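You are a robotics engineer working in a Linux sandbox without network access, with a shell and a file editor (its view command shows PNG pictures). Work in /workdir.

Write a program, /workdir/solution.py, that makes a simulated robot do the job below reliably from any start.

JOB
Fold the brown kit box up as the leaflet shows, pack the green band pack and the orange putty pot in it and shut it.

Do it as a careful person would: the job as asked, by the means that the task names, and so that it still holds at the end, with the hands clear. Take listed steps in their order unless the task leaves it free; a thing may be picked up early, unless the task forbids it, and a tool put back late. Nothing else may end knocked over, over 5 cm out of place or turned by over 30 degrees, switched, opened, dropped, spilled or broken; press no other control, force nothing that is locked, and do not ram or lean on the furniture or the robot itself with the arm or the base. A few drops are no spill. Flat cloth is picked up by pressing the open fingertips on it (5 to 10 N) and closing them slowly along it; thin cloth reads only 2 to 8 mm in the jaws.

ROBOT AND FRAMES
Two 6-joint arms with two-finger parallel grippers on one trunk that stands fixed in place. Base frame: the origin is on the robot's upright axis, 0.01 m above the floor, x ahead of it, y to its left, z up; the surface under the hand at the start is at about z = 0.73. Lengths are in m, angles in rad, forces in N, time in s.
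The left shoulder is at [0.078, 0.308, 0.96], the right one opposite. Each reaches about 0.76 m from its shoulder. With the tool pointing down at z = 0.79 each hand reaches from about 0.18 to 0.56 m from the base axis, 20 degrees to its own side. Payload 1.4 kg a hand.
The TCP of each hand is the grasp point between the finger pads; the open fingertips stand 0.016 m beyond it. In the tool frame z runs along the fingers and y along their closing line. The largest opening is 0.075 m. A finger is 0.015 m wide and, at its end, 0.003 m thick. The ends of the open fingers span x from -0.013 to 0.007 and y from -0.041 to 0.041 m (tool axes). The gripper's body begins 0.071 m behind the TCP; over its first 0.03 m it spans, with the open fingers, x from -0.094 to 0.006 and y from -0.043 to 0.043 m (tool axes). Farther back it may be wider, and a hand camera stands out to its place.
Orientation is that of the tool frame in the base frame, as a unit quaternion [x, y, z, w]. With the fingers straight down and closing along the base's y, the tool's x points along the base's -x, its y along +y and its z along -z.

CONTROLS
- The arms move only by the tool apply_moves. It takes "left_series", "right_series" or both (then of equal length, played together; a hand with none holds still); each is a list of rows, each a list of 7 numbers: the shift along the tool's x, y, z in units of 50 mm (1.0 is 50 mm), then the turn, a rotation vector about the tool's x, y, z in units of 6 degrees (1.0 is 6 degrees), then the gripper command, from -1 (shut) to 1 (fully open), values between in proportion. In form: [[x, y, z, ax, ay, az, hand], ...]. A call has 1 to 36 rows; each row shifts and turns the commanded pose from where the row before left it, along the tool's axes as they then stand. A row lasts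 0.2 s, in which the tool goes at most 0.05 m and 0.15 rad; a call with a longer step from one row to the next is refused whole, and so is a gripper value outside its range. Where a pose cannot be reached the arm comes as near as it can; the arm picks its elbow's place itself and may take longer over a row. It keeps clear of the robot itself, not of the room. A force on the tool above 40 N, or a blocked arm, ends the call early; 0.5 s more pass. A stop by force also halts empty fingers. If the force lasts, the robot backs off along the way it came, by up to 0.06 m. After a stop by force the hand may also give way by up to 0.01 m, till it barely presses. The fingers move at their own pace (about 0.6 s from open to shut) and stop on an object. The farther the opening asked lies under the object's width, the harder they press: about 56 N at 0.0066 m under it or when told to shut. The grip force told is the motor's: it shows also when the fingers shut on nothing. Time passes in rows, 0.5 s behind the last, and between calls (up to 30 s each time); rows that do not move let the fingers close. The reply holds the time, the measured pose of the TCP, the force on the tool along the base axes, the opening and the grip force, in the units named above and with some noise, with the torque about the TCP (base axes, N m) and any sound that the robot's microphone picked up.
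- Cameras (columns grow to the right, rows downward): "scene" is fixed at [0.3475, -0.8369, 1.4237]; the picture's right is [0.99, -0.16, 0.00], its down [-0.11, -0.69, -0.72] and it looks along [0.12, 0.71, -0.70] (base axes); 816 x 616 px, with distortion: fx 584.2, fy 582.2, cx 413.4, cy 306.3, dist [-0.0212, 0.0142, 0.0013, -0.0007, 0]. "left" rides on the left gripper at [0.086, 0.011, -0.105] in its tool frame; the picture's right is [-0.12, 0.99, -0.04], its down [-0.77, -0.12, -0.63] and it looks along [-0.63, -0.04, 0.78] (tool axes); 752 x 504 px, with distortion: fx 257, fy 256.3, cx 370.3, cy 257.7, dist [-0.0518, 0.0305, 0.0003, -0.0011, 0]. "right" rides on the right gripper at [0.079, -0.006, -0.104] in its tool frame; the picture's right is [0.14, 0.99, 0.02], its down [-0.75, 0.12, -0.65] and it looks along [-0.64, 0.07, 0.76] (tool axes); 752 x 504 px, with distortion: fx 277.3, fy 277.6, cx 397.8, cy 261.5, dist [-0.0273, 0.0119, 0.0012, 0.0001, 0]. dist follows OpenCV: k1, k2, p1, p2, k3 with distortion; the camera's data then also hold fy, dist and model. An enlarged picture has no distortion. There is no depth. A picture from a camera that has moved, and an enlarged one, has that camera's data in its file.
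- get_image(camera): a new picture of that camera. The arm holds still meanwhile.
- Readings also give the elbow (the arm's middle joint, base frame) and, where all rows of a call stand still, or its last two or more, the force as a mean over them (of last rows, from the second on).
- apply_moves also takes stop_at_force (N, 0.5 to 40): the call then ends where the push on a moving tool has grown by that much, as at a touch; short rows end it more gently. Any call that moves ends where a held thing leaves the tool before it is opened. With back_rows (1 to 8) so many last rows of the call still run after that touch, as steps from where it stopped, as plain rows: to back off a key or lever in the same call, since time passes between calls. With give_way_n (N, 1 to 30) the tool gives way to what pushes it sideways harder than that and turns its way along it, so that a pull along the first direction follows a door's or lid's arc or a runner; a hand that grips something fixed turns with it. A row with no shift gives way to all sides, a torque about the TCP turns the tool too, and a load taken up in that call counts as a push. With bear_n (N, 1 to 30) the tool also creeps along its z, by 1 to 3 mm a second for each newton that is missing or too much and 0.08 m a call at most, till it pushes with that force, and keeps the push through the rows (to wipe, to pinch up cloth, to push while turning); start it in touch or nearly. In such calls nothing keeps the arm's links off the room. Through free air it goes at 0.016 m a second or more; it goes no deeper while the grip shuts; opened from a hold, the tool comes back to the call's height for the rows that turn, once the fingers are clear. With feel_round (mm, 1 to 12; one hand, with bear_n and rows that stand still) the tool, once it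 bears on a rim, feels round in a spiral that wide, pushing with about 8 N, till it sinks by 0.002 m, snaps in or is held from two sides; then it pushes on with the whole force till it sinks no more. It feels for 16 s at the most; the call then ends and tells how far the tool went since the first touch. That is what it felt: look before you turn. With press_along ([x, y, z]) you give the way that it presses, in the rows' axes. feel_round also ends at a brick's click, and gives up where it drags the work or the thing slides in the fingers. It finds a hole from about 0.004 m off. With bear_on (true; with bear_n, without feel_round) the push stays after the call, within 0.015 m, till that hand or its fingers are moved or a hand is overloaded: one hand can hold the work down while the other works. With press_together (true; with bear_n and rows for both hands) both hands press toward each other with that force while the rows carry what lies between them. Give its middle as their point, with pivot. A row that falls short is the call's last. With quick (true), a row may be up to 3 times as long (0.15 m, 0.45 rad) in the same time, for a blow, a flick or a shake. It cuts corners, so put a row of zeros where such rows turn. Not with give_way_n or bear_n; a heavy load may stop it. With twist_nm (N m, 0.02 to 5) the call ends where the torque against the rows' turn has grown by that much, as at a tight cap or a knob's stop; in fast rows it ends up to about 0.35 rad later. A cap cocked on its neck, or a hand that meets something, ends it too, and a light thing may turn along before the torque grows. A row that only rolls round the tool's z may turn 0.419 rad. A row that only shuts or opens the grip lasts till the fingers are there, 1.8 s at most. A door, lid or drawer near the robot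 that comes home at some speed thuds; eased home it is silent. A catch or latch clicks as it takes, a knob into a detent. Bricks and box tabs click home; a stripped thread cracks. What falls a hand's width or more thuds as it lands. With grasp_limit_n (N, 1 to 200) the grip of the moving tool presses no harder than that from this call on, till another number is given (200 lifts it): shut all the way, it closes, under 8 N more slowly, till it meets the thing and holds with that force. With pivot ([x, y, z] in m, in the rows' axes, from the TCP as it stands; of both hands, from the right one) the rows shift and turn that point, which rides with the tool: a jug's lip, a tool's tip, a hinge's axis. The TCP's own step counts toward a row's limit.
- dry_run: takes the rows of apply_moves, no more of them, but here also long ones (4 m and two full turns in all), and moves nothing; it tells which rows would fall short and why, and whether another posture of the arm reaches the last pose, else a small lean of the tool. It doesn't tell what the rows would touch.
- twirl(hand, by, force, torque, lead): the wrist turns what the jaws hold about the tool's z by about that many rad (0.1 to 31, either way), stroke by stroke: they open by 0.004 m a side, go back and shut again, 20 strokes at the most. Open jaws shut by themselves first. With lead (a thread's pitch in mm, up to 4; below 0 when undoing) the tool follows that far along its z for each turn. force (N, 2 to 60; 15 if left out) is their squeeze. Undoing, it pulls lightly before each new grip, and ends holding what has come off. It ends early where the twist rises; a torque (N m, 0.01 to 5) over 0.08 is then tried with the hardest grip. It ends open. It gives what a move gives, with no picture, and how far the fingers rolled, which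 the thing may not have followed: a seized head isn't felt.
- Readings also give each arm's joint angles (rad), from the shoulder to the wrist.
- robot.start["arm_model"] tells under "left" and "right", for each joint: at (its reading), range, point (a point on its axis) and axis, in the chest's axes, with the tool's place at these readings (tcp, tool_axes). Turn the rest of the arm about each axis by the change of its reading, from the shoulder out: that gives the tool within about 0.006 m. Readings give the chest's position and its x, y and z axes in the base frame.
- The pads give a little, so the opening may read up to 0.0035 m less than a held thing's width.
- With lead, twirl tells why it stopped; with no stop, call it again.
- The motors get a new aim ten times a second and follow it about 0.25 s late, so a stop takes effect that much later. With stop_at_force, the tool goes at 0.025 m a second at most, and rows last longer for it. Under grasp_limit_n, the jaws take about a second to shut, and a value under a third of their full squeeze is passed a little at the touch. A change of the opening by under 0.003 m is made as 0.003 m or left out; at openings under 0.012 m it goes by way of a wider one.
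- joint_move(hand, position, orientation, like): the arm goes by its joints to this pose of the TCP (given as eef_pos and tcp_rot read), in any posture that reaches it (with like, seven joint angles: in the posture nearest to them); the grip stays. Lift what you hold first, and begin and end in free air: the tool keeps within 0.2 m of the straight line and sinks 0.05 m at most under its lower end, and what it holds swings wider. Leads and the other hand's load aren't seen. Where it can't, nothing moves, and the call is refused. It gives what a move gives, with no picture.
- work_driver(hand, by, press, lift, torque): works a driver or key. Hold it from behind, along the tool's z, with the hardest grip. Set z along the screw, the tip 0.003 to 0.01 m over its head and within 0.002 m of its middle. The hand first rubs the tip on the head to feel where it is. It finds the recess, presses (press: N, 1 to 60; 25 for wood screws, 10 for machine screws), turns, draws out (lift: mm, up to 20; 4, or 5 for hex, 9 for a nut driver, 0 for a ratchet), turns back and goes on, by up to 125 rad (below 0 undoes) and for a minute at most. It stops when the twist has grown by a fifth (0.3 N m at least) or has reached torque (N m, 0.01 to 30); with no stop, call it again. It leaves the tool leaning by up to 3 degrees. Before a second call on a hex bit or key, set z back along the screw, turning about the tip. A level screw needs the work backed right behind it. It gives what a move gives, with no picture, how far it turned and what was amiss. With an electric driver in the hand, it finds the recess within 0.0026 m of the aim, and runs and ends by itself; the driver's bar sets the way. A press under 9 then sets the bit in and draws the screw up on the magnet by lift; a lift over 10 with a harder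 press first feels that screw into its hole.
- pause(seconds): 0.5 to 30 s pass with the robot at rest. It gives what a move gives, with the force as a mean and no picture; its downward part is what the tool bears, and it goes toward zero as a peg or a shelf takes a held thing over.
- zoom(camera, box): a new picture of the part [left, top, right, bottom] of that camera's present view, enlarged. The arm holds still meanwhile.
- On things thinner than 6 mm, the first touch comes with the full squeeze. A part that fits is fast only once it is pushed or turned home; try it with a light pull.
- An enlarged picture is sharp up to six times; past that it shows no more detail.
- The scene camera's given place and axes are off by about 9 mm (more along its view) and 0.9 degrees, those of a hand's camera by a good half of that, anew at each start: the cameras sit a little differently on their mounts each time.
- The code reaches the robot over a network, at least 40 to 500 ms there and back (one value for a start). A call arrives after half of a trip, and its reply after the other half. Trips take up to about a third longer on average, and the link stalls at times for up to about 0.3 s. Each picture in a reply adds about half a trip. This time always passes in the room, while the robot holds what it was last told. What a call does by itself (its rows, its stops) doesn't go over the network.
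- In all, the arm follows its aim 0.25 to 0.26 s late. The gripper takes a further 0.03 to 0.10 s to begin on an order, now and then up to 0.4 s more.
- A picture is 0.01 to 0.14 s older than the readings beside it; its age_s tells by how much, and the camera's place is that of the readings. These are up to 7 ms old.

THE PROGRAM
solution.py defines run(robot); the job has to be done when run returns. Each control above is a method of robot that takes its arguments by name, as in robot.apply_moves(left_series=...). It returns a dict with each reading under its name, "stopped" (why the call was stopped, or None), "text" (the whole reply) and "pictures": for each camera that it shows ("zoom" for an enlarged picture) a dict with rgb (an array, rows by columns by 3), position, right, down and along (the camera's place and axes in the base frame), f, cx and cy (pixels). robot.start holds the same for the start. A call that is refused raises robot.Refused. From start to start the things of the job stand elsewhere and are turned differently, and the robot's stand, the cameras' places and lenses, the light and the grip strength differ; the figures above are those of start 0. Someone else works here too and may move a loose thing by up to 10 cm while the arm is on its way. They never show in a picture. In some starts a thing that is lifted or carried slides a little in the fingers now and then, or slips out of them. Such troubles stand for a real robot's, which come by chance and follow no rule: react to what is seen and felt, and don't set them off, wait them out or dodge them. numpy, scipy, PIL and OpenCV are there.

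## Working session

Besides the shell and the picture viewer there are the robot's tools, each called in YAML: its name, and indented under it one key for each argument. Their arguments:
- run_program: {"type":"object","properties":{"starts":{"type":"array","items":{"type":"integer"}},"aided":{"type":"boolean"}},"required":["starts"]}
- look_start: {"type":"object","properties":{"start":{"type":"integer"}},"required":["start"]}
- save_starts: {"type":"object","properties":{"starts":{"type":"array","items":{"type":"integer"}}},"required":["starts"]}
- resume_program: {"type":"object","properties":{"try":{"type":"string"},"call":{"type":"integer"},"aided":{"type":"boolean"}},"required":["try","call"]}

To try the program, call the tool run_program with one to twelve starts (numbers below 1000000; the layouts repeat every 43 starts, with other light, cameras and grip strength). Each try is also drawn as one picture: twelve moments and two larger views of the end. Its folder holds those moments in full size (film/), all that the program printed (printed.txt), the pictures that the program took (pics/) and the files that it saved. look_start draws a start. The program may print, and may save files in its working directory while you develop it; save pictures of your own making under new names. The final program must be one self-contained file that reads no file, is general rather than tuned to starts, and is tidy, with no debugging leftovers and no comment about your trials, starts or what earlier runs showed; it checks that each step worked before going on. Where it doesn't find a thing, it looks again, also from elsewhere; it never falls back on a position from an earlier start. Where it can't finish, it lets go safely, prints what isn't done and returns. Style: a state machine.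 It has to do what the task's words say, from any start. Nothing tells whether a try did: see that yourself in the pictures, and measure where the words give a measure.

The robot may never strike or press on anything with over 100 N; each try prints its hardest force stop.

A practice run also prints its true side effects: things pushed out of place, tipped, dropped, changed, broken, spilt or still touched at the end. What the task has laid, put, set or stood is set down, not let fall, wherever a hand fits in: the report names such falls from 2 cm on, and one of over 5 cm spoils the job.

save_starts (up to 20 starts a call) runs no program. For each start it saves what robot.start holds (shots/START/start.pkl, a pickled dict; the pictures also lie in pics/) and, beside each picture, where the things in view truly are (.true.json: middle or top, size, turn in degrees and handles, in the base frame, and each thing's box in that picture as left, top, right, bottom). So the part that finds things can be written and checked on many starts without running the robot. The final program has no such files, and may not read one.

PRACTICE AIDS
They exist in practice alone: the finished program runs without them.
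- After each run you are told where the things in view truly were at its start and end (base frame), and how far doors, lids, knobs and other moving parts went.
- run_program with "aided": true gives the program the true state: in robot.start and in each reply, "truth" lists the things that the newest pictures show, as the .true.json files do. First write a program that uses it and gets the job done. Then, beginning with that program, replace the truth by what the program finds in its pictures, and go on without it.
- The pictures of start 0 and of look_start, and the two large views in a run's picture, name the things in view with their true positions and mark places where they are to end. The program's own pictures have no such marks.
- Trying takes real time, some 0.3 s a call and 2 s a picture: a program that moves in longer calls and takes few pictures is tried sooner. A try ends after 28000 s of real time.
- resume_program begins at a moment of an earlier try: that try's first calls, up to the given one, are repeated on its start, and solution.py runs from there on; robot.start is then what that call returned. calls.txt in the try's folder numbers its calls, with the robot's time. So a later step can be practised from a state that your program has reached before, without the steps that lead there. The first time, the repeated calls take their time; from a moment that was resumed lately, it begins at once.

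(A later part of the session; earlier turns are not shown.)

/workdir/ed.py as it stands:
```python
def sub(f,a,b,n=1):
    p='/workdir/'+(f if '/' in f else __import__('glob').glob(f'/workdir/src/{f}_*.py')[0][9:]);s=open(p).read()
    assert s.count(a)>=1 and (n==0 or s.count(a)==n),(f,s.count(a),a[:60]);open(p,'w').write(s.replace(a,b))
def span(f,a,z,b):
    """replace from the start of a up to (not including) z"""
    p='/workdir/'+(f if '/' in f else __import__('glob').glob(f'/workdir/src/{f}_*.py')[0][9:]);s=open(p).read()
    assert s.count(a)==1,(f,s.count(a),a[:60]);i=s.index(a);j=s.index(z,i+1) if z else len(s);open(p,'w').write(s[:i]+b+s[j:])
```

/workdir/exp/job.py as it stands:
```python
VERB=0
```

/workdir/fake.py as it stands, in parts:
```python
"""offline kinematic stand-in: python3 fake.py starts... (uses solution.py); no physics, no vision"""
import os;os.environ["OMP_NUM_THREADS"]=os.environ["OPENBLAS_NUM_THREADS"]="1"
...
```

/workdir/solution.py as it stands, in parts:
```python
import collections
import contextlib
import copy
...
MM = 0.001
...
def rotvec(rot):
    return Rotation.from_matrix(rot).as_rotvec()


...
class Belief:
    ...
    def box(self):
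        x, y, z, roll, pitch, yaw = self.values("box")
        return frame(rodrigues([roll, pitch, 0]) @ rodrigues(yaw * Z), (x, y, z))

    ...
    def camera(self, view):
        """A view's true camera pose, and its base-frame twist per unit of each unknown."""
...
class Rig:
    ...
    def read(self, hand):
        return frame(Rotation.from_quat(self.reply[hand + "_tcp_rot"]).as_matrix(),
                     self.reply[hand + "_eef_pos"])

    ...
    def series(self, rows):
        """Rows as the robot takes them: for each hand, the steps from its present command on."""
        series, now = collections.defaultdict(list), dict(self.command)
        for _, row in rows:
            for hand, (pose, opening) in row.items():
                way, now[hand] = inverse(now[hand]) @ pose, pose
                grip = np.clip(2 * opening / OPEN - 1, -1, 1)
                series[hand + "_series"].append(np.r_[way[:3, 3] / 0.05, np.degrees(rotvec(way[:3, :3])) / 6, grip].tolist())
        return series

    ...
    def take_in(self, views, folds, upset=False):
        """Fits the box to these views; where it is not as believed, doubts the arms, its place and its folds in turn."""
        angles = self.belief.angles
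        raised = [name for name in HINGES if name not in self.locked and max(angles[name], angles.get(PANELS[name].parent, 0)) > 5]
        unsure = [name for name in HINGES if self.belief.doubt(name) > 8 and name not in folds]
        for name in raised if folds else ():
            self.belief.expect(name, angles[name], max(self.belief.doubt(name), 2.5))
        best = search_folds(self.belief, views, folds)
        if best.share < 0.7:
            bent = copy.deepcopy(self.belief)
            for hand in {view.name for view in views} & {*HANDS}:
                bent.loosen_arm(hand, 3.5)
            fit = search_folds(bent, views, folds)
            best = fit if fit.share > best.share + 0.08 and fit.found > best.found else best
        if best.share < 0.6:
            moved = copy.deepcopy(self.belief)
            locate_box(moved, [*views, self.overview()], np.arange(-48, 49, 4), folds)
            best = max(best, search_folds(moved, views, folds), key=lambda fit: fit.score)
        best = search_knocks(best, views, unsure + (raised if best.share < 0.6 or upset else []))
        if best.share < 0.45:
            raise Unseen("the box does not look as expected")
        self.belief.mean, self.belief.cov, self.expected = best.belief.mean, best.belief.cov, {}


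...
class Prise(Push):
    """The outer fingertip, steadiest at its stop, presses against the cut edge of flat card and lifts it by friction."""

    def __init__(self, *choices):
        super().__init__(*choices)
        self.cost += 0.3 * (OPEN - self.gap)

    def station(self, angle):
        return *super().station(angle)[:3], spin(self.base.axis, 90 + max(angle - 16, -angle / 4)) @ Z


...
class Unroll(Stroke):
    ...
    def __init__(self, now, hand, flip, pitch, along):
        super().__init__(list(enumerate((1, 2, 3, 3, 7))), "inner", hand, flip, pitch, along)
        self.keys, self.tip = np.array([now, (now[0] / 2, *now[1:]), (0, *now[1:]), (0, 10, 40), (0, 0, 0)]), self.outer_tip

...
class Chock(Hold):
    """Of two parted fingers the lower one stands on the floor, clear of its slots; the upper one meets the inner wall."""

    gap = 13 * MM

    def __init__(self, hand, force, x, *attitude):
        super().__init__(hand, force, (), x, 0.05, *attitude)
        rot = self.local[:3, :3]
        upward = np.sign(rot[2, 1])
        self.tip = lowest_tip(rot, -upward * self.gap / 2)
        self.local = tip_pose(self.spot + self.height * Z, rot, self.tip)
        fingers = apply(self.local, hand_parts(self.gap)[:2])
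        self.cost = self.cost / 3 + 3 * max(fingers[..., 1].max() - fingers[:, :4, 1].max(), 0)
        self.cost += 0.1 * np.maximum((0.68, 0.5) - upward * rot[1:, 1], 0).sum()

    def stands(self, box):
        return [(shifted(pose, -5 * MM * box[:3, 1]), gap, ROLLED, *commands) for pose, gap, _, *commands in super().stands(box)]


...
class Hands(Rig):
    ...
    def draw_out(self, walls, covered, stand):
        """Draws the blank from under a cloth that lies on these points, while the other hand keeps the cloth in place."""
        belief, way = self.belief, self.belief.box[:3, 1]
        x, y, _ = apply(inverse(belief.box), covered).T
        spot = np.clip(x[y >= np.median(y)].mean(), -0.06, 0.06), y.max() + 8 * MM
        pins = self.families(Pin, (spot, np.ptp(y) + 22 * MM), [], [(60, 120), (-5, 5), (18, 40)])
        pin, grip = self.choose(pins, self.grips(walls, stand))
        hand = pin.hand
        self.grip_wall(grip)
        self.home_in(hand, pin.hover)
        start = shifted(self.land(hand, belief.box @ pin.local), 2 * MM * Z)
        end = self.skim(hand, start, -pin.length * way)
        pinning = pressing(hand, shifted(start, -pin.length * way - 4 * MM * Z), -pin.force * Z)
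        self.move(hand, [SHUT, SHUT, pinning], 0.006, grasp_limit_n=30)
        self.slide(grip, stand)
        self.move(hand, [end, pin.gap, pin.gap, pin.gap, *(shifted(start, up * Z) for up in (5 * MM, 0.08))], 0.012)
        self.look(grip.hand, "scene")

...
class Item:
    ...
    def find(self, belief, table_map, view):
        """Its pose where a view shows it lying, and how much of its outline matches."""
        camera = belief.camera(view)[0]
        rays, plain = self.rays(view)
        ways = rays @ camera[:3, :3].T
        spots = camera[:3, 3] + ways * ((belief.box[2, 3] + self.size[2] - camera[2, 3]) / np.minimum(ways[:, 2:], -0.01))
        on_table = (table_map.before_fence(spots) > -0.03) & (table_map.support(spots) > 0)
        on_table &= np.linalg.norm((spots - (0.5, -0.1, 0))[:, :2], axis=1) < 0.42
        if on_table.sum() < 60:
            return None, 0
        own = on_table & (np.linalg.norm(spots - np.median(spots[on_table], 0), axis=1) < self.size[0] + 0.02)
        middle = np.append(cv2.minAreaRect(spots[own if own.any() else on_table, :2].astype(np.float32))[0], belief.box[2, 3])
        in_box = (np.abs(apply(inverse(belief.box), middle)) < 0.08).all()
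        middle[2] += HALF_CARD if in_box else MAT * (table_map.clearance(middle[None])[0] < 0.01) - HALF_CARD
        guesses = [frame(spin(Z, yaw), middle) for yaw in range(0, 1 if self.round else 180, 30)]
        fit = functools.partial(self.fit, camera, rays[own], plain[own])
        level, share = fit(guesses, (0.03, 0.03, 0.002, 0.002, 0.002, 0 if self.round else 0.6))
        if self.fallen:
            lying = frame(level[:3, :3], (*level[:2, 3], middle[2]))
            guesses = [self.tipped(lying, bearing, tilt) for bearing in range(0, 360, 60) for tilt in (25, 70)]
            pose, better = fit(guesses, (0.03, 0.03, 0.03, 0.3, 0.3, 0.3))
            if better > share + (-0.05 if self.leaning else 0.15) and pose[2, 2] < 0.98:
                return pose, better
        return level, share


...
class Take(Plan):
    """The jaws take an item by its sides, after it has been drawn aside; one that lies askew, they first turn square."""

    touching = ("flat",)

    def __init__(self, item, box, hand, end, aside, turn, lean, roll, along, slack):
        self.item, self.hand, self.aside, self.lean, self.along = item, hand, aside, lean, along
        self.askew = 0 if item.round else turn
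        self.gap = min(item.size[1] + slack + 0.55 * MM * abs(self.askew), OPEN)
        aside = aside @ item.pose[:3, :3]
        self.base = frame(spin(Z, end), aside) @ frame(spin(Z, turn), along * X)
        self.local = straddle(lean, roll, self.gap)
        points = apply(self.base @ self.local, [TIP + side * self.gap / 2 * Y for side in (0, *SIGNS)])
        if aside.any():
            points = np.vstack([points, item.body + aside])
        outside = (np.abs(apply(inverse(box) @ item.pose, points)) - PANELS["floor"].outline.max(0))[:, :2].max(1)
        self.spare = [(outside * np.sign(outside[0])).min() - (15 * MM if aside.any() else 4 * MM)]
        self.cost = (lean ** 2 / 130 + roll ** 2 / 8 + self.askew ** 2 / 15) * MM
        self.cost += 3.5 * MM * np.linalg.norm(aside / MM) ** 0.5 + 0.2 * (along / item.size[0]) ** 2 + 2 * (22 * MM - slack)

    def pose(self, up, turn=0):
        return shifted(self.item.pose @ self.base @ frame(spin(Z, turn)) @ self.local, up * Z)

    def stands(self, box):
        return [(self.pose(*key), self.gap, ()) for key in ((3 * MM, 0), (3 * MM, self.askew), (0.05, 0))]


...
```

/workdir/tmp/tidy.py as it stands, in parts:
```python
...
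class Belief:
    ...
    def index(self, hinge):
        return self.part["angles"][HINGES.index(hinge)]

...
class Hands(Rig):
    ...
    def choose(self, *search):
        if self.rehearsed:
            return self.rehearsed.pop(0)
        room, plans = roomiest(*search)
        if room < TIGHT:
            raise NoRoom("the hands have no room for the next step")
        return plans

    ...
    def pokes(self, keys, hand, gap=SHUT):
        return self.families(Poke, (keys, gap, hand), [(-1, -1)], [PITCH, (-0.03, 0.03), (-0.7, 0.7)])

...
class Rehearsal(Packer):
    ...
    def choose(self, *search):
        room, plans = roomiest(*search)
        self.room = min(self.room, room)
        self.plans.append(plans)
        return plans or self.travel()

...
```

```bash
cd /workdir && cp solution.py tmp/tidy0.py && cat > tmp/f32.py <<'E'
from ed import *
import glob,io,tokenize
sub('a','import collections\n','''"""Folds the kit box up, packs the band pack and the putty pot in it and shuts it.

A model of the folded card is fitted to the pictures, together with the errors of arms and cameras.
Each state of Job plans one stroke on that model, makes it, and looks or listens whether it has worked.
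"""

import collections
''')
import re
def anysub(old,new):
    n=0
    for f in glob.glob('src/*.py'):
        s=open(f).read()
        if old in s: open(f,'w').write(s.replace(old,new));n+=1
    assert n==1,old
anysub('where it is not as believed, doubts the arms, its place and its folds in turn.','where it is not as believed, doubts arms, place and folds in turn.')
anysub('presses against the cut edge of flat card and lifts it by friction.','presses on the cut edge of flat card and lifts it by friction.')
anysub('Of two parted fingers the lower one stands on the floor, clear of its slots; the upper one meets','Of two parted fingers the lower stands on the floor, clear of its slots; the upper meets')
anysub('while the other hand keeps the cloth in place.','while the other hand pins the cloth.')
anysub('The jaws take an item by its sides, after it has been drawn aside; one that lies askew, they first turn square.','The jaws take an item by its sides, once it is drawn aside; if it lies askew, they first turn it square.')
anysub('''        self.cost += 3.5 * MM * np.linalg.norm(aside / MM) ** 0.5 + 0.2''','''        self.cost += 3.5 * MM * np.linalg.norm(aside / MM) ** 0.5
        self.cost += 0.2''')
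tidy=set(open('solution.py').read().split('\n'))
for f in glob.glob('src/*.py'):
    out=[]
    for l in open(f).read().split('\n'):
        if len(l)>120 and l in tidy:
            ind=len(l)-len(l.lstrip());st=[];c=[];q=False
            for i,ch in enumerate(l):
                if ch=='"': q=not q
                if q: continue
                if ch in'([{': st.append(i+1)
                elif ch in')]}' and st: st.pop()
                elif ch==' ' and i>ind and (st or l.lstrip().startswith('(')):
                    col=st[-1] if st else ind
                    kw=l[i:].startswith((' for ',' if '))
                    infor=st and ' for ' in l[st[-1]:i] and ' in ' not in l[st[-1]:i]
                    if (kw or l[i-1]==',' and not infor) and i<=120 and col+len(l)-i-1<=120: c.append((len(st),not kw,abs(i-95),i,col))
            if c:
                *_,i,col=min(c);l=l[:i]+'\n'+' '*col+l[i+1:]
        out.append(l)
    open(f,'w').write('\n'.join(out))
E
PYTHONPATH=. python3 tmp/f32.py && python3 strip.py solution.py | tail -1 && diff tmp/tidy0.py solution.py | grep '^>' | cut -c1-130 | tail -n +7; awk 'length>120{print NR": "$0}' solution.py
```

```text
3229 lines; 1 long
>     return np.where(sketch.free[:, None], np.maximum(3 * rise, on_dark) * (cooler > 0.15),
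>                     contrast * (np.abs(cooler) < 0.2))
>             lengths += [[sketch.weight[kind & met].sum(), sketch.weight[kind].sum()]
>                         for kind in (sketch.free, ~sketch.free)]
>         fit = search_folds(best.belief, views,
>                            {name: tuple(a for a in ANY_ANGLE if a < max(angle, 0) + 30 or doubt > 8)})
>                 rows.append((number,
>                              {hand: (blend(pose, ends[hand][0], share), opening + (ends[hand][1] - opening) * share)
>                 series[hand + "_series"].append(np.r_[way[:3, 3] / 0.05, np.degrees(rotvec(way[:3, :3])) / 6,
>                                                       grip].tolist())
>         """Fits the box to these views; where it is not as believed, doubts arms, place and folds in turn."""
>         raised = [name for name in HINGES
>                   if name not in self.locked and max(angles[name], angles.get(PANELS[name].parent, 0)) > 5]
>         self.touching = hinges + tuple(name for name in PANELS
>                                        if name.endswith(" ear") and PANELS[name].parent in hinges)
>     """The outer fingertip, steadiest at its stop, presses on the cut edge of flat card and lifts it by friction."""
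>         wall = PANELS["front"].hinge[1] + HALF_CARD + np.interp(angle, (90, 150, 200, 250),
>                                                                 (50 * MM, 25 * MM, 14 * MM, 3 * MM))
>         way = spin(self.base.axis,
>                    np.clip(min(self.angles(angle)["front"] + 100, 180), angle - 30, 1.5 * angle - 45)) @ Z
>         self.keys, self.tip = np.array([now, (now[0] / 2, *now[1:]), (0, *now[1:]), (0, 10, 40),
>                                         (0, 0, 0)]), self.outer_tip
>     """Of two parted fingers the lower stands on the floor, clear of its slots; the upper meets the inner wall."""
>         return [(shifted(pose, -5 * MM * box[:3, 1]), gap, ROLLED, *commands)
>                 for pose, gap, _, *commands in super().stands(box)]
>         return self.families(kind, (stages, hinges, keys, depth), [HANDS, SIGNS],
>                              [PITCH, along, (0.055 if hinges == LID else AJAR, OPEN)])
>         stroke = self.take_places(self.pushes(kind, stages, hinges, keys, depth), spots, 24,
>                                   folds_at(hinges, keys, peak))
>             press, _ = self.choose(self.presses([hand] * 2),
>                                    self.families(Still, (other, self.pose(other), chock.gap), [], []))
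>         front_keys = [("floor", 100, -44, now, 33, 0), ("floor", 86, -44, over, 35, 0),
>                       ("floor", 118, -65, over, 30, 0),
>                       ("flap", 23, 0, entered, 30, 2.5), ("flap", 6, 0, caught, 30, 1.5),
>                       ("flap", 0, 25, caught, 25, 0),
>             self.move_together([{"left": front.command(box, number, force),
>                                  "right": backing(np.clip(number - 1, 4, 6), force)}
>         self.move(grip.hand, [grip.hover(box, 0.04), grip.hover(box, 0), (grip.pose(box), SHUT), SHUT],
>                   0.015, grasp_limit_n=30)
>         """Draws the blank from under a cloth that lies on these points, while the other hand pins the cloth."""
>         peer, = self.choose(self.families(Peer, (hand, target, turn, sway, height), [],
>                                           [(-0.05, 0.2), (5, 38), (0, 0.08)]))
>         masks = [painted(map(overhead.cast, shapes), (2 * half + 1,) * 2, centre - half * CELL)
>                  for overhead in overheads]
>         spots = camera[:3,
>                        3] + ways * ((belief.box[2, 3] + self.size[2] - camera[2, 3]) / np.minimum(ways[:, 2:], -0.01))
>         middle = np.append(cv2.minAreaRect(spots[own if own.any() else on_table, :2].astype(np.float32))[0],
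>                            belief.box[2, 3])
>     """The jaws take an item by its sides, once it is drawn aside; if it lies askew, they first turn it square."""
>         self.cost += 3.5 * MM * np.linalg.norm(aside / MM) ** 0.5
>         self.cost += 0.2 * (along / item.size[0]) ** 2 + 2 * (22 * MM - slack)
>         pose, share, view = max(((*item.find(self.belief, self.map, view), view) for view in views),
>                                 key=lambda found: found[1])
>             return self.choose_for(item,
>                                    self.families(kind, (item, aside), [HANDS * 2], [(-40, 40), (-90, 90), (15, 62)]))
>         swing = [apply(self.belief.box @ panel_frame(name, {**self.belief.angles, "back": back, "lid": lid}),
>                        PANELS[name].outline)
>         rim = np.vstack([a + (np.roll(a, 1, 0) - a) * share for a in outlines(belief.angles)
>                          for share in (0, 0.33, 0.67)])
1958:         """Pushes the foot of the inner wall home against the pinching hand, treads on the floor behind it and lets go."""
```

```bash
cd /workdir && grep -n "front_keys = " -A8 src/h_skills.py; cat > tmp/f33.py <<'E'
import glob,re
def anysub(old,new):
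    n=0;p=re.compile(r'\s+'.join(map(re.escape,old.split())))
    for f in glob.glob('src/*.py'):
        s=open(f).read()
        if p.search(s): open(f,'w').write(p.sub(lambda m:new,s));n+=1
    assert n==1,old
anysub('home against the pinching hand, treads on the floor behind it and lets go.','home against the pinching hand, treads behind it and lets go.')
anysub('spots = camera[:3, 3] + ways * ((belief.box[2, 3] + self.size[2] - camera[2, 3]) / np.minimum(ways[:, 2:], -0.01))','''rise = belief.box[2, 3] + self.size[2] - camera[2, 3]
        spots = camera[:3, 3] + ways * (rise / np.minimum(ways[:, 2:], -0.01))''')
anysub('self.keys, self.tip = np.array([now, (now[0] / 2, *now[1:]), (0, *now[1:]), (0, 10, 40), (0, 0, 0)]), self.outer_tip','''self.keys = np.array([now, (now[0] / 2, *now[1:]), (0, *now[1:]), (0, 10, 40), (0, 0, 0)])
        self.tip = self.outer_tip''')
anysub('series[hand + "_series"].append(np.r_[way[:3, 3] / 0.05, np.degrees(rotvec(way[:3, :3])) / 6, grip].tolist())','''turn = np.degrees(rotvec(way[:3, :3]))
                series[hand + "_series"].append(np.r_[way[:3, 3] / 0.05, turn / 6, grip].tolist())''')
E
python3 tmp/f33.py; ./mk exp/job.py; PACK=0,0,0 ./FK 10 4; grep -E "TROUBLE|Error|Not done" tmp/fake10/log.txt tmp/fake4/log.txt; python3 strip.py solution.py; python3 - <<'E'
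import ast,difflib
def u(f):
    t=ast.parse(open(f).read())
    for n in ast.walk(t):
        if isinstance(n,(ast.Module,ast.FunctionDef,ast.ClassDef)) and ast.get_docstring(n): n.body=n.body[1:] or [ast.Pass()]
    return ast.unparse(t).split('\n')
print('\n'.join(l[:150] for l in difflib.unified_diff(u('tmp/tidy0.py'),u('solution.py'),n=0,lineterm='')))
E
grep -n "rise = belief.box" -B8 -A14 solution.py | grep -n rise
```

```text
478:        front_keys = [("floor", 100, -44, now, 33, 0), ("floor", 86, -44, over, 35, 0),
479-                      ("floor", 118, -65, over, 30, 0),
480-                      ("flap", 28, 15, over, 25, 0), ("flap", 28, 0, over, 25, 0.5), ("flap", 28, 0, bent, 30, 2.5),
481-                      ("flap", 23, 0, entered, 30, 2.5), ("flap", 6, 0, caught, 30, 1.5),
482-                      ("flap", 0, 25, caught, 25, 0),
483-                      ("flap", -25, 20, caught, 25, 0), ("lid", 135, 22, caught, 25, 0), ("lid", 135, 0, home, 25, 6),
484-                      ("lid", 135, 40, home, 25, 0)]
485-        back, = self.choose(self.pokes(back_keys, "right", OPEN))
486-        front, = self.choose(self.pokes(front_keys, "left"))
10 cpu12 t268 n85 short0 shifts1
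4 cpu12 t250 n85 short0 shifts1
Take-r-green:2(1) Take-r-green:1(1) 
Take-r-green:1(1) Take-r-green:1(1) 
unused local stands {'box'}
unused local stands {'box'}
unused local stands {'box'}
unused local stands {'box'}
3229 lines; 0 long
--- 
+++ 
@@ -858 +858,2 @@
-                series[hand + '_series'].append(np.r_[way[:3, 3] / 0.05, np.degrees(rotvec(way[:3, :3])) / 6, grip].tolist())
+                turn = np.degrees(rotvec(way[:3, :3]))
+                series[hand + '_series'].append(np.r_[way[:3, 3] / 0.05, turn / 6, grip].tolist())
@@ -1237 +1238,2 @@
-        self.keys, self.tip = (np.array([now, (now[0] / 2, *now[1:]), (0, *now[1:]), (0, 10, 40), (0, 0, 0)]), self.outer_tip)
+        self.keys = np.array([now, (now[0] / 2, *now[1:]), (0, *now[1:]), (0, 10, 40), (0, 0, 0)])
+        self.tip = self.outer_tip
@@ -2028 +2030,2 @@
-        spots = camera[:3, 3] + ways * ((belief.box[2, 3] + self.size[2] - camera[2, 3]) / np.minimum(ways[:, 2:], -0.01))
+        rise = belief.box[2, 3] + self.size[2] - camera[2, 3]
+        spots = camera[:3, 3] + ways * (rise / np.minimum(ways[:, 2:], -0.01))
@@ -2079 +2082,2 @@
-        self.cost += 3.5 * MM * np.linalg.norm(aside / MM) ** 0.5 + 0.2 * (along / item.size[0]) ** 2 + 2 * (22 * MM - slack)
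+        self.cost += 3.5 * MM * np.linalg.norm(aside / MM) ** 0.5
+        self.cost += 0.2 * (along / item.size[0]) ** 2 + 2 * (22 * MM - slack)
9:2469:        rise = belief.box[2, 3] + self.size[2] - camera[2, 3]
10:2470-        spots = camera[:3, 3] + ways * (rise / np.minimum(ways[:, 2:], -0.01))
```

```bash
cd /workdir && python3 - <<'E'
import re
s=open('src/h_skills.py').read()
a=s.index('        front_keys = [');b=s.index('        back, = self.choose(self.pokes(back_keys')
keys=re.findall(r'\("[a-z]+",[^)]*\)',s[a:b]);assert len(keys)==13
rows=[', '.join(keys[i:i+2]) for i in range(0,13,2)]
open('src/h_skills.py','w').write(s[:a]+'        front_keys = ['+(',\n'+' '*22).join(rows)+']\n'+s[b:])
E
python3 strip.py tmp/tidy.py | tail -1; grep -n "front_keys = " -A7 tmp/tidy.py; (cat tmp/tidy.py exp/harness.py exp/job.py; echo "CK=''") > solution.py; ./FK 4 1 | head -3; grep -E "Error|Not done|Traceback" tmp/fake4/log.txt tmp/fake1/log.txt; cp tmp/tidy.py solution.py; python3 -c "import solution; print(solution.run)"; tail -4 solution.py; md5sum solution.py
```

```text
3229 lines; 0 long
2087:        front_keys = [("floor", 100, -44, now, 33, 0), ("floor", 86, -44, over, 35, 0),
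2088-                      ("floor", 118, -65, over, 30, 0), ("flap", 28, 15, over, 25, 0),
2089-                      ("flap", 28, 0, over, 25, 0.5), ("flap", 28, 0, bent, 30, 2.5),
2090-                      ("flap", 23, 0, entered, 30, 2.5), ("flap", 6, 0, caught, 30, 1.5),
2091-                      ("flap", 0, 25, caught, 25, 0), ("flap", -25, 20, caught, 25, 0),
2092-                      ("lid", 135, 22, caught, 25, 0), ("lid", 135, 0, home, 25, 6),
2093-                      ("lid", 135, 40, home, 25, 0)]
2094-        back, = self.choose(self.pokes(back_keys, "right", OPEN))
4 cpu90 t1181 n461 short0 shifts0
1 cpu64 t1088 n454 short0 shifts0

<function run at 0x7f3f8a7dccc0>


def run(robot):
    Job(robot).run()
32299ebacb6684bee8e98f98632aa018  solution.py
```

run_program:
  starts: [31,32,33,34,35,36,37,38,39,40,41,42]
  aided: false

```text
start 31: the program ran to its end; ended at 1632 s after 735 calls; force stops 0; side effects: none; picture: runs/100_start31/film.png
truly, at the start (base frame, m): brown kit box middle [0.346, -0.106, 0.749], turned 166.0 degrees; green band pack middle [0.631, 0.005, 0.766], turned 93.0 degrees; brown kit box inside top [0.346, -0.108, 0.75], turned 166.0 degrees; orange putty pot middle [0.613, -0.1, 0.769], turned 49.0 degrees; blue plug middle [0.319, 0.412, 0.764], turned 83.0 degrees; red plug middle [0.316, 0.381, 0.764], turned -95.0 degrees; black plug middle [0.313, 0.35, 0.764], turned 83.0 degrees; brown kit box back wall middle [0.32, -0.211, 0.749], turned to -0.0 degrees (shut 90.0, open 0.0); yellow plug middle [0.31, 0.319, 0.764], turned 83.0 degrees; brown kit box left back ear middle [0.434, -0.24, 0.749], turned to 0.0 degrees (shut 90.0, open 0.0); green plug middle [0.307, 0.289, 0.764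], turned 84.0 degrees; brown kit box lid middle [0.294, -0.311, 0.749], turned to 0.0 degrees (shut 90.0, open 0.0); brown kit box left side middle [0.461, -0.135, 0.749], turned to 0.0 degrees (shut 90.0, open 0.0); brown kit box right back ear middle [0.205, -0.182, 0.749], turned to 0.0 degrees (shut 90.0, open 0.0); brown kit box left lid wing middle [0.398, -0.341, 0.749], turned to 0.0 degrees (shut 90.0, open 0.0); brown kit box right side middle [0.232, -0.077, 0.749], turned to -0.0 degrees (shut 90.0, open 0.0)
truly, at the end (base frame, m): brown kit box middle [0.392, -0.106, 0.749], turned -177.0 degrees; blue shorts middle [0.356, -0.614, 0.78], its own corners (two of the hem, then the upper outer ends) [[0.306, -0.6, 0.749], [0.3, -0.72, 0.749], [0.407, -0.744, 0.752], [0.448, -0.598, 0.75]], the middle of its top edge [0.366, -0.694, 0.749], 19% lying open; suction unit middle [0.396, 0.191, 0.806], turned 174.0 degrees; brown kit box right back ear middle [0.334, -0.186, 0.775], turned to 91.1 degrees (shut 90.0, open 0.0); brown kit box back wall middle [0.396, -0.188, 0.775], turned to 87.9 degrees (shut 90.0, open 0.0); electrotherapy board middle [0.534, 0.267, 0.752], turned 174.0 degrees; brown kit box right lid wing middle [0.307, -0.114, 0.778], turned to 94.6 degrees (shut 90.0, open 0.0); brown kit box right side middle [0.301, -0.11, 0.775], turned to 89.7 degrees (shut 90.0, open 0.0); brown kit box lid middle [0.392, -0.113, 0.798], turned to 94.6 degrees (shut 90.0, open 0.0)
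truly, parts that move: brown kit box back wall turns from 90 (shut) to 0 (open) degrees: -0 at the start, -3.7 to 90.6 on the way, 87.9 at the end; brown kit box left back ear turns from 90 (shut) to 0 (open) degrees: 0 at the start, -12.7 to 158.5 on the way, 91.3 at the end; brown kit box lid turns from 90 (shut) to 0 (open) degrees: 0 at the start, -0.1 to 94.6 on the way, 94.6 at the end; brown kit box left side turns from 90 (shut) to 0 (open) degrees: 0 at the start, 0 to 140.8 on the way, 89.8 at the end; brown kit box right back ear turns from 90 (shut) to 0 (open) degrees: 0 at the start, -30.8 to 164.2 on the way, 91.1 at the end; brown kit box left lid wing turns from 90 (shut) to 0 (open) degrees: 0 at the start, 0 to 164.7 on the way, 98 at the end; brown kit box right side turns from 90 (shut) to 0 (open) degrees: -0 at the start, -0 to 147.5 on the way, 89.7 at the end; brown kit box right lid wing turns from 90 (shut) to 0 (open) degrees: 0 at the start, 0 to 162.2 on the way, 94.6 at the end

start 32: the program ran to its end; ended at 1599 s after 689 calls; force stops 0; side effects: none; picture: runs/100_start32/film.png
truly, at the start (base frame, m): brown kit box middle [0.364, -0.093, 0.732], turned 173.0 degrees; green band pack middle [0.7, 0.023, 0.75], turned -4.0 degrees; brown kit box inside top [0.364, -0.095, 0.734], turned 173.0 degrees; orange putty pot middle [0.585, 0.051, 0.753], turned 118.0 degrees; suction unit middle [0.35, 0.18, 0.789], turned 179.0 degrees; brown kit box back wall middle [0.352, -0.2, 0.732], turned to -0.0 degrees (shut 90.0, open 0.0); brown kit box inner wall middle [0.384, 0.073, 0.732], turned to -0.0 degrees (shut 90.0, open 0.0); brown kit box lid middle [0.34, -0.303, 0.732], turned to 0.0 degrees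 (shut 90.0, open 0.0); brown kit box wall top middle [0.38, 0.044, 0.732], turned to -0.0 degrees (shut 90.0, open 0.0); brown kit box right back ear middle [0.234, -0.186, 0.732], turned to 0.0 degrees (shut 90.0, open 0.0); brown kit box right front ear middle [0.26, 0.028, 0.732], turned to -0.0 degrees (shut 90.0, open 0.0); brown kit box front wall middle [0.377, 0.015, 0.732], turned to -0.0 degrees (shut 90.0, open 0.0); brown kit box left back ear middle [0.469, -0.214, 0.732], turned to 0.0 degrees (shut 90.0, open 0.0); brown kit box right lid wing middle [0.232, -0.294, 0.732], turned to 0.0 degrees (shut 90.0, open 0.0); brown kit box left lid wing middle [0.446, -0.319, 0.732], turned to 0.0 degrees (shut 90.0, open 0.0); brown kit box right side middle [0.247, -0.079, 0.732], turned to 0.0 degrees (shut 90.0, open 0.0)
truly, at the end (base frame, m): brown kit box middle [0.391, -0.124, 0.732], turned -175.0 degrees; blue plug middle [0.254, 0.393, 0.748], turned 88.0 degrees; red plug middle [0.254, 0.362, 0.748], turned -90.0 degrees; black plug middle [0.253, 0.331, 0.748], turned 88.0 degrees; blue shorts middle [0.384, -0.626, 0.764], its own corners (two of the hem, then the upper outer ends) [[0.333, -0.616, 0.732], [0.339, -0.736, 0.732], [0.447, -0.75, 0.736], [0.474, -0.601, 0.734]], the middle of its top edge [0.402, -0.704, 0.732], 19% lying open; blue lead middle [0.482, 0.39, 0.744]; red lead middle [0.482, 0.359, 0.744]; suction unit middle [0.35, 0.18, 0.789], turned 179.0 degrees; brown kit box back wall middle [0.397, -0.207, 0.759], turned to 87.8 degrees (shut 90.0, open 0.0); electrotherapy board middle [0.481, 0.268, 0.736], turned 179.0 degrees; brown kit box right lid wing middle [0.306, -0.136, 0.762], turned to 95.5 degrees (shut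 90.0, open 0.0); brown kit box right side middle [0.3, -0.132, 0.759], turned to 90.3 degrees (shut 90.0, open 0.0); brown kit box lid middle [0.391, -0.131, 0.782], turned to 94.6 degrees (shut 90.0, open 0.0)
truly, parts that move: brown kit box back wall turns from 90 (shut) to 0 (open) degrees: -0 at the start, -2 to 90.6 on the way, 87.8 at the end; brown kit box inner wall turns from 90 (shut) to 0 (open) degrees: -0 at the start, -0 to 109.9 on the way, 90.1 at the end; brown kit box lid turns from 90 (shut) to 0 (open) degrees: 0 at the start, -0.4 to 94.7 on the way, 94.6 at the end; brown kit box wall top turns from 90 (shut) to 0 (open) degrees: -0 at the start, -0.3 to 91 on the way, 89.1 at the end; brown kit box right back ear turns from 90 (shut) to 0 (open) degrees: 0 at the start, -23.8 to 172 on the way, 90 at the end; brown kit box right front ear turns from 90 (shut) to 0 (open) degrees: -0 at the start, -23.8 to 140.6 on the way, 89.6 at the end; brown kit box front wall turns from 90 (shut) to 0 (open) degrees: -0 at the start, -0 to 93.4 on the way, 89.5 at the end; brown kit box left back ear turns from 90 (shut) to 0 (open) degrees: 0 at the start, -20.9 to 158.1 on the way, 90.3 at the end

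start 33: the program ran to its end; ended at 1416 s after 700 calls; force stops 0; side effects: none; picture: runs/100_start33/film.png
truly, at the start (base frame, m): brown kit box middle [0.357, -0.088, 0.745], turned -157.0 degrees; green band pack middle [0.551, 0.09, 0.763], turned -86.0 degrees; brown kit box inside top [0.357, -0.089, 0.747], turned -157.0 degrees; orange putty pot middle [0.552, -0.014, 0.766], turned -19.0 degrees; suction unit middle [0.3, 0.236, 0.802], turned -177.0 degrees; brown kit box inner wall middle [0.29, 0.066, 0.745], turned to -0.0 degrees (shut 90.0, open 0.0); brown kit box wall top middle [0.302, 0.039, 0.745], turned to -0.0 degrees (shut 90.0, open 0.0); brown kit box right back ear middle [0.291, -0.233, 0.745], turned to 0.0 degrees (shut 90.0, open 0.0); brown kit box back wall middle [0.4, -0.187, 0.745], turned to -0.0 degrees (shut 90.0, open 0.0); brown kit box front wall middle [0.314, 0.012, 0.745], turned to -0.0 degrees (shut 90.0, open 0.0); brown kit box left front ear middle [0.423, 0.058, 0.745], turned to -0.0 degrees (shut 90.0, open 0.0); brown kit box right side middle [0.248, -0.135, 0.745], turned to 0.0 degrees (shut 90.0, open 0.0); brown kit box right lid wing middle [0.343, -0.327, 0.745], turned to 0.0 degrees (shut 90.0, open 0.0); brown kit box lid middle [0.44, -0.282, 0.745], turned to 0.0 degrees (shut 90.0, open 0.0); brown kit box right front ear middle [0.206, -0.036, 0.745], turned to -0.0 degrees (shut 90.0, open 0.0); brown kit box left back ear middle [0.508, -0.14, 0.745], turned to 0.0 degrees (shut 90.0, open 0.0)
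truly, at the end (base frame, m): brown kit box middle [0.373, -0.048, 0.745], turned -177.0 degrees; blue lead middle [0.417, 0.456, 0.757]; red lead middle [0.419, 0.424, 0.757]; blue shorts middle [0.39, -0.565, 0.777], its own corners (two of the hem, then the upper outer ends) [[0.339, -0.559, 0.745], [0.352, -0.678, 0.745], [0.461, -0.684, 0.749], [0.478, -0.534, 0.747]], the middle of its top edge [0.413, -0.642, 0.745], 19% lying open; suction unit middle [0.3, 0.236, 0.802], turned -177.0 degrees; electrotherapy board middle [0.425, 0.334, 0.749], turned -177.0 degrees; muscle stimulator middle [0.56, 0.251, 0.802], turned -177.0 degrees; brown kit box back wall middle [0.377, -0.13, 0.772], turned to 88.1 degrees (shut 90.0, open 0.0)
truly, parts that move: brown kit box inner wall turns from 90 (shut) to 0 (open) degrees: -0 at the start, -0 to 121.5 on the way, 100.1 at the end; brown kit box wall top turns from 90 (shut) to 0 (open) degrees: -0 at the start, -0 to 82.2 on the way, 79 at the end; brown kit box right back ear turns from 90 (shut) to 0 (open) degrees: 0 at the start, -23.4 to 166.5 on the way, 93 at the end; brown kit box back wall turns from 90 (shut) to 0 (open) degrees: -0 at the start, -0.8 to 91 on the way, 88.1 at the end; brown kit box front wall turns from 90 (shut) to 0 (open) degrees: -0 at the start, -0 to 94.4 on the way, 89.6 at the end; brown kit box left front ear turns from 90 (shut) to 0 (open) degrees: -0 at the start, -13 to 134.8 on the way, 89.6 at the end; brown kit box right side turns from 90 (shut) to 0 (open) degrees: 0 at the start, 0 to 144.7 on the way, 91 at the end; brown kit box right lid wing turns from 90 (shut) to 0 (open) degrees: 0 at the start, 0 to 161.4 on the way, 93.7 at the end

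start 34: the program ran to its end; ended at 2090 s after 945 calls; force stops 0; side effects: none; picture: runs/100_start34/film.png
truly, at the start (base frame, m): brown kit box middle [0.351, -0.178, 0.745], turned 174.0 degrees; green band pack middle [0.596, -0.074, 0.762], turned 151.0 degrees; brown kit box inside top [0.35, -0.18, 0.746], turned 174.0 degrees; orange putty pot middle [0.593, -0.168, 0.765], turned -80.0 degrees; blue plug middle [0.246, 0.318, 0.76], turned 87.0 degrees; brown kit box back wall middle [0.339, -0.286, 0.745], turned to -0.0 degrees (shut 90.0, open 0.0); red plug middle [0.244, 0.287, 0.76], turned -91.0 degrees; brown kit box lid middle [0.328, -0.388, 0.745], turned to 0.0 degrees (shut 90.0, open 0.0); brown kit box left back ear middle [0.456, -0.298, 0.745], turned to 0.0 degrees (shut 90.0, open 0.0); black plug middle [0.243, 0.256, 0.76], turned 87.0 degrees; brown kit box left lid wing middle [0.434, -0.403, 0.745], turned to 0.0 degrees (shut 90.0, open 0.0); brown kit box right back ear middle [0.222, -0.273, 0.745], turned to 0.0 degrees (shut 90.0, open 0.0); yellow plug middle [0.242, 0.225, 0.76], turned 87.0 degrees; brown kit box right lid wing middle [0.221, -0.38, 0.745], turned to 0.0 degrees (shut 90.0, open 0.0); brown kit box left side middle [0.468, -0.191, 0.745], turned to 0.0 degrees (shut 90.0, open 0.0); blue lead middle [0.474, 0.31, 0.756]
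truly, at the end (base frame, m): brown kit box middle [0.403, -0.17, 0.745], turned -179.0 degrees; brown kit box inside top [0.403, -0.172, 0.746], turned -179.0 degrees; brown kit box right back ear middle [0.342, -0.25, 0.771], turned to 89.7 degrees (shut 90.0, open 0.0); blue shorts middle [0.35, -0.703, 0.776], its own corners (two of the hem, then the upper outer ends) [[0.299, -0.693, 0.744], [0.301, -0.812, 0.744], [0.409, -0.829, 0.748], [0.44, -0.681, 0.746]], the middle of its top edge [0.365, -0.782, 0.744], 19% lying open; blue lead middle [0.474, 0.31, 0.756]; brown kit box back wall middle [0.404, -0.253, 0.771], turned to 87.8 degrees (shut 90.0, open 0.0); red lead middle [0.473, 0.279, 0.756]; brown kit box right lid wing middle [0.318, -0.176, 0.774], turned to 96.8 degrees (shut 90.0, open 0.0); brown kit box right side middle [0.311, -0.172, 0.771], turned to 90.0 degrees (shut 90.0, open 0.0); black lead middle [0.472, 0.247, 0.756]; brown kit box lid middle [0.403, -0.177, 0.794], turned to 94.6 degrees (shut 90.0, open 0.0); yellow lead middle [0.471, 0.217, 0.756]; green lead middle [0.469, 0.186, 0.756]; suction unit middle [0.336, 0.103, 0.802], turned 178.0 degrees; electrotherapy board middle [0.47, 0.188, 0.748], turned 178.0 degrees
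truly, parts that move: brown kit box back wall turns from 90 (shut) to 0 (open) degrees: -0 at the start, -1.3 to 91 on the way, 87.8 at the end; brown kit box lid turns from 90 (shut) to 0 (open) degrees: 0 at the start, 0 to 94.7 on the way, 94.6 at the end; brown kit box left back ear turns from 90 (shut) to 0 (open) degrees: 0 at the start, -17 to 162.7 on the way, 90.3 at the end; brown kit box left lid wing turns from 90 (shut) to 0 (open) degrees: 0 at the start, 0 to 166.1 on the way, 97.9 at the end; brown kit box right back ear turns from 90 (shut) to 0 (open) degrees: 0 at the start, -22 to 162.8 on the way, 89.7 at the end; brown kit box right lid wing turns from 90 (shut) to 0 (open) degrees: 0 at the start, 0 to 167.1 on the way, 96.8 at the end; brown kit box left side turns from 90 (shut) to 0 (open) degrees: 0 at the start, 0 to 142.3 on the way, 89.7 at the end; brown kit box lid flap turns from 90 (shut) to 0 (open) degrees: 0 at the start, 0 to 126.3 on the way, 85.1 at the end

start 35: the program ran to its end; ended at 1861 s after 861 calls; force stops 0; side effects: none; picture: runs/100_start35/film.png
truly, at the start (base frame, m): brown kit box middle [0.424, -0.251, 0.742], turned -157.0 degrees; green band pack middle [0.726, -0.108, 0.76], turned 55.0 degrees; brown kit box inside top [0.425, -0.252, 0.744], turned -157.0 degrees; orange putty pot middle [0.66, -0.191, 0.763], turned -105.0 degrees; blue plug middle [0.372, 0.321, 0.758], turned 83.0 degrees; brown kit box right back ear middle [0.359, -0.396, 0.742], turned to 0.0 degrees (shut 90.0, open 0.0); brown kit box right side middle [0.316, -0.298, 0.742], turned to 0.0 degrees (shut 90.0, open 0.0); red plug middle [0.369, 0.29, 0.758], turned -94.0 degrees; black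 plug middle [0.366, 0.259, 0.758], turned 84.0 degrees; brown kit box back wall middle [0.468, -0.35, 0.742], turned to -0.0 degrees (shut 90.0, open 0.0); yellow plug middle [0.363, 0.228, 0.758], turned 83.0 degrees; brown kit box right lid wing middle [0.411, -0.49, 0.742], turned to 0.0 degrees (shut 90.0, open 0.0); brown kit box right front ear middle [0.273, -0.199, 0.742], turned to -0.0 degrees (shut 90.0, open 0.0); green plug middle [0.36, 0.198, 0.758], turned 84.0 degrees; brown kit box lid middle [0.509, -0.445, 0.742], turned to 0.0 degrees (shut 90.0, open 0.0); brown kit box front wall middle [0.381, -0.151, 0.742], turned to -0.0 degrees (shut 90.0, open 0.0)
truly, at the end (base frame, m): brown kit box middle [0.398, -0.179, 0.742], turned 175.0 degrees; brown kit box inside top [0.398, -0.181, 0.744], turned 175.0 degrees; brown kit box right back ear middle [0.329, -0.252, 0.769], turned to 89.6 degrees (shut 90.0, open 0.0); brown kit box back wall middle [0.391, -0.261, 0.769], turned to 87.8 degrees (shut 90.0, open 0.0); blue shorts middle [0.416, -0.705, 0.774], its own corners (two of the hem, then the upper outer ends) [[0.366, -0.691, 0.742], [0.361, -0.811, 0.742], [0.467, -0.834, 0.746], [0.507, -0.688, 0.744]], the middle of its top edge [0.426, -0.785, 0.742], 19% lying open; brown kit box left back ear middle [0.453, -0.262, 0.769], turned to 89.8 degrees (shut 90.0, open 0.0); brown kit box right lid wing middle [0.313, -0.176, 0.772], turned to 96.8 degrees (shut 90.0, open 0.0); brown kit box lid middle [0.398, -0.186, 0.792], turned to 94.6 degrees (shut 90.0, open 0.0); brown kit box right side middle [0.307, -0.171, 0.769], turned to 89.7 degrees (shut 90.0, open 0.0); brown kit box left lid wing middle [0.481, -0.191, 0.772],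 turned to 98.4 degrees (shut 90.0, open 0.0); brown kit box left side middle [0.489, -0.187, 0.769], turned to 89.7 degrees (shut 90.0, open 0.0)
truly, parts that move: brown kit box right back ear turns from 90 (shut) to 0 (open) degrees: 0 at the start, -27.9 to 160.7 on the way, 89.6 at the end; brown kit box right side turns from 90 (shut) to 0 (open) degrees: 0 at the start, 0 to 146.7 on the way, 89.7 at the end; brown kit box back wall turns from 90 (shut) to 0 (open) degrees: -0 at the start, -2.9 to 90.7 on the way, 87.8 at the end; brown kit box right lid wing turns from 90 (shut) to 0 (open) degrees: 0 at the start, 0 to 166.7 on the way, 96.8 at the end; brown kit box right front ear turns from 90 (shut) to 0 (open) degrees: -0 at the start, -27.9 to 122.2 on the way, 89.6 at the end; brown kit box lid turns from 90 (shut) to 0 (open) degrees: 0 at the start, 0 to 94.6 on the way, 94.6 at the end; brown kit box front wall turns from 90 (shut) to 0 (open) degrees: -0 at the start, -0.9 to 91 on the way, 89.5 at the end; brown kit box wall top turns from 90 (shut) to 0 (open) degrees: -0 at the start, -0.3 to 91.5 on the way, 89.8 at the end

start 36: the program ran to its end; ended at 1654 s after 713 calls; force stops 0; side effects: none; picture: runs/100_start36/film.png
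truly, at the start (base frame, m): brown kit box middle [0.371, -0.047, 0.733], turned 160.0 degrees; green band pack middle [0.62, 0.012, 0.751], turned 88.0 degrees; brown kit box inside top [0.37, -0.049, 0.735], turned 160.0 degrees; orange putty pot middle [0.587, -0.088, 0.754], turned 159.0 degrees; brown kit box right front ear middle [0.296, 0.094, 0.733], turned to -0.0 degrees (shut 90.0, open 0.0); brown kit box front wall middle [0.407, 0.055, 0.733], turned to -0.0 degrees (shut 90.0, open 0.0); brown kit box wall top middle [0.417, 0.083, 0.733], turned to -0.0 degrees (shut 90.0, open 0.0); brown kit box inner wall middle [0.427, 0.11, 0.733], turned to 0.0 degrees (shut 90.0, open 0.0); brown kit box right side middle [0.259, -0.008, 0.733], turned to -0.0 degrees (shut 90.0, open 0.0); brown kit box lid middle [0.299, -0.246, 0.733], turned to -0.0 degrees (shut 90.0, open 0.0); brown kit box back wall middle [0.334, -0.149, 0.733], turned to -0.0 degrees (shut 90.0, open 0.0); suction unit middle [0.357, 0.257, 0.79], turned -180.0 degrees; brown kit box left lid wing middle [0.4, -0.286, 0.733], turned to 0.0 degrees (shut 90.0, open 0.0); brown kit box left back ear middle [0.446, -0.188, 0.733], turned to 0.0 degrees (shut 90.0, open 0.0); brown kit box right lid wing middle [0.197, -0.213, 0.733], turned to 0.0 degrees (shut 90.0, open 0.0); brown kit box lid flap middle [0.266, -0.339, 0.733], turned to 0.0 degrees (shut 90.0, open 0.0)
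truly, at the end (base frame, m): brown kit box middle [0.382, -0.037, 0.733], turned -177.0 degrees; blue plug middle [0.257, 0.469, 0.749], turned 89.0 degrees; red plug middle [0.257, 0.438, 0.749], turned -89.0 degrees; black plug middle [0.257, 0.407, 0.749], turned 89.0 degrees; yellow plug middle [0.257, 0.376, 0.749], turned 89.0 degrees; green plug middle [0.258, 0.345, 0.749], turned 90.0 degrees; blue shorts middle [0.403, -0.547, 0.764], its own corners (two of the hem, then the upper outer ends) [[0.352, -0.539, 0.733], [0.359, -0.658, 0.733], [0.467, -0.671, 0.737], [0.493, -0.522, 0.735]], the middle of its top edge [0.422, -0.626, 0.733], 19% lying open; suction unit middle [0.357, 0.257, 0.79], turned -180.0 degrees; blue lead middle [0.486, 0.47, 0.744]; electrotherapy board middle [0.486, 0.347, 0.737], turned -180.0 degrees; brown kit box right back ear middle [0.324, -0.119, 0.76], turned to 89.6 degrees (shut 90.0, open 0.0); brown kit box back wall middle [0.386, -0.12, 0.76], turned to 87.8 degrees (shut 90.0, open 0.0)
truly, parts that move: brown kit box right front ear turns from 90 (shut) to 0 (open) degrees: -0 at the start, -11.6 to 137.6 on the way, 89.6 at the end; brown kit box front wall turns from 90 (shut) to 0 (open) degrees: -0 at the start, -0 to 93.1 on the way, 89.5 at the end; brown kit box wall top turns from 90 (shut) to 0 (open) degrees: -0 at the start, -0 to 87.3 on the way, 83.5 at the end; brown kit box inner wall turns from 90 (shut) to 0 (open) degrees: 0 at the start, 0 to 123.2 on the way, 95.7 at the end; brown kit box right side turns from 90 (shut) to 0 (open) degrees: -0 at the start, -0 to 140.2 on the way, 89.7 at the end; brown kit box lid turns from 90 (shut) to 0 (open) degrees: -0 at the start, -0.1 to 94.7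 on the way, 94.7 at the end; brown kit box back wall turns from 90 (shut) to 0 (open) degrees: -0 at the start, -1.3 to 90.6 on the way, 87.8 at the end; brown kit box left lid wing turns from 90 (shut) to 0 (open) degrees: 0 at the start, 0 to 168 on the way, 99.8 at the end

start 37: the program ran to its end; ended at 1467 s after 725 calls; force stops 0; side effects: none; picture: runs/100_start37/film.png
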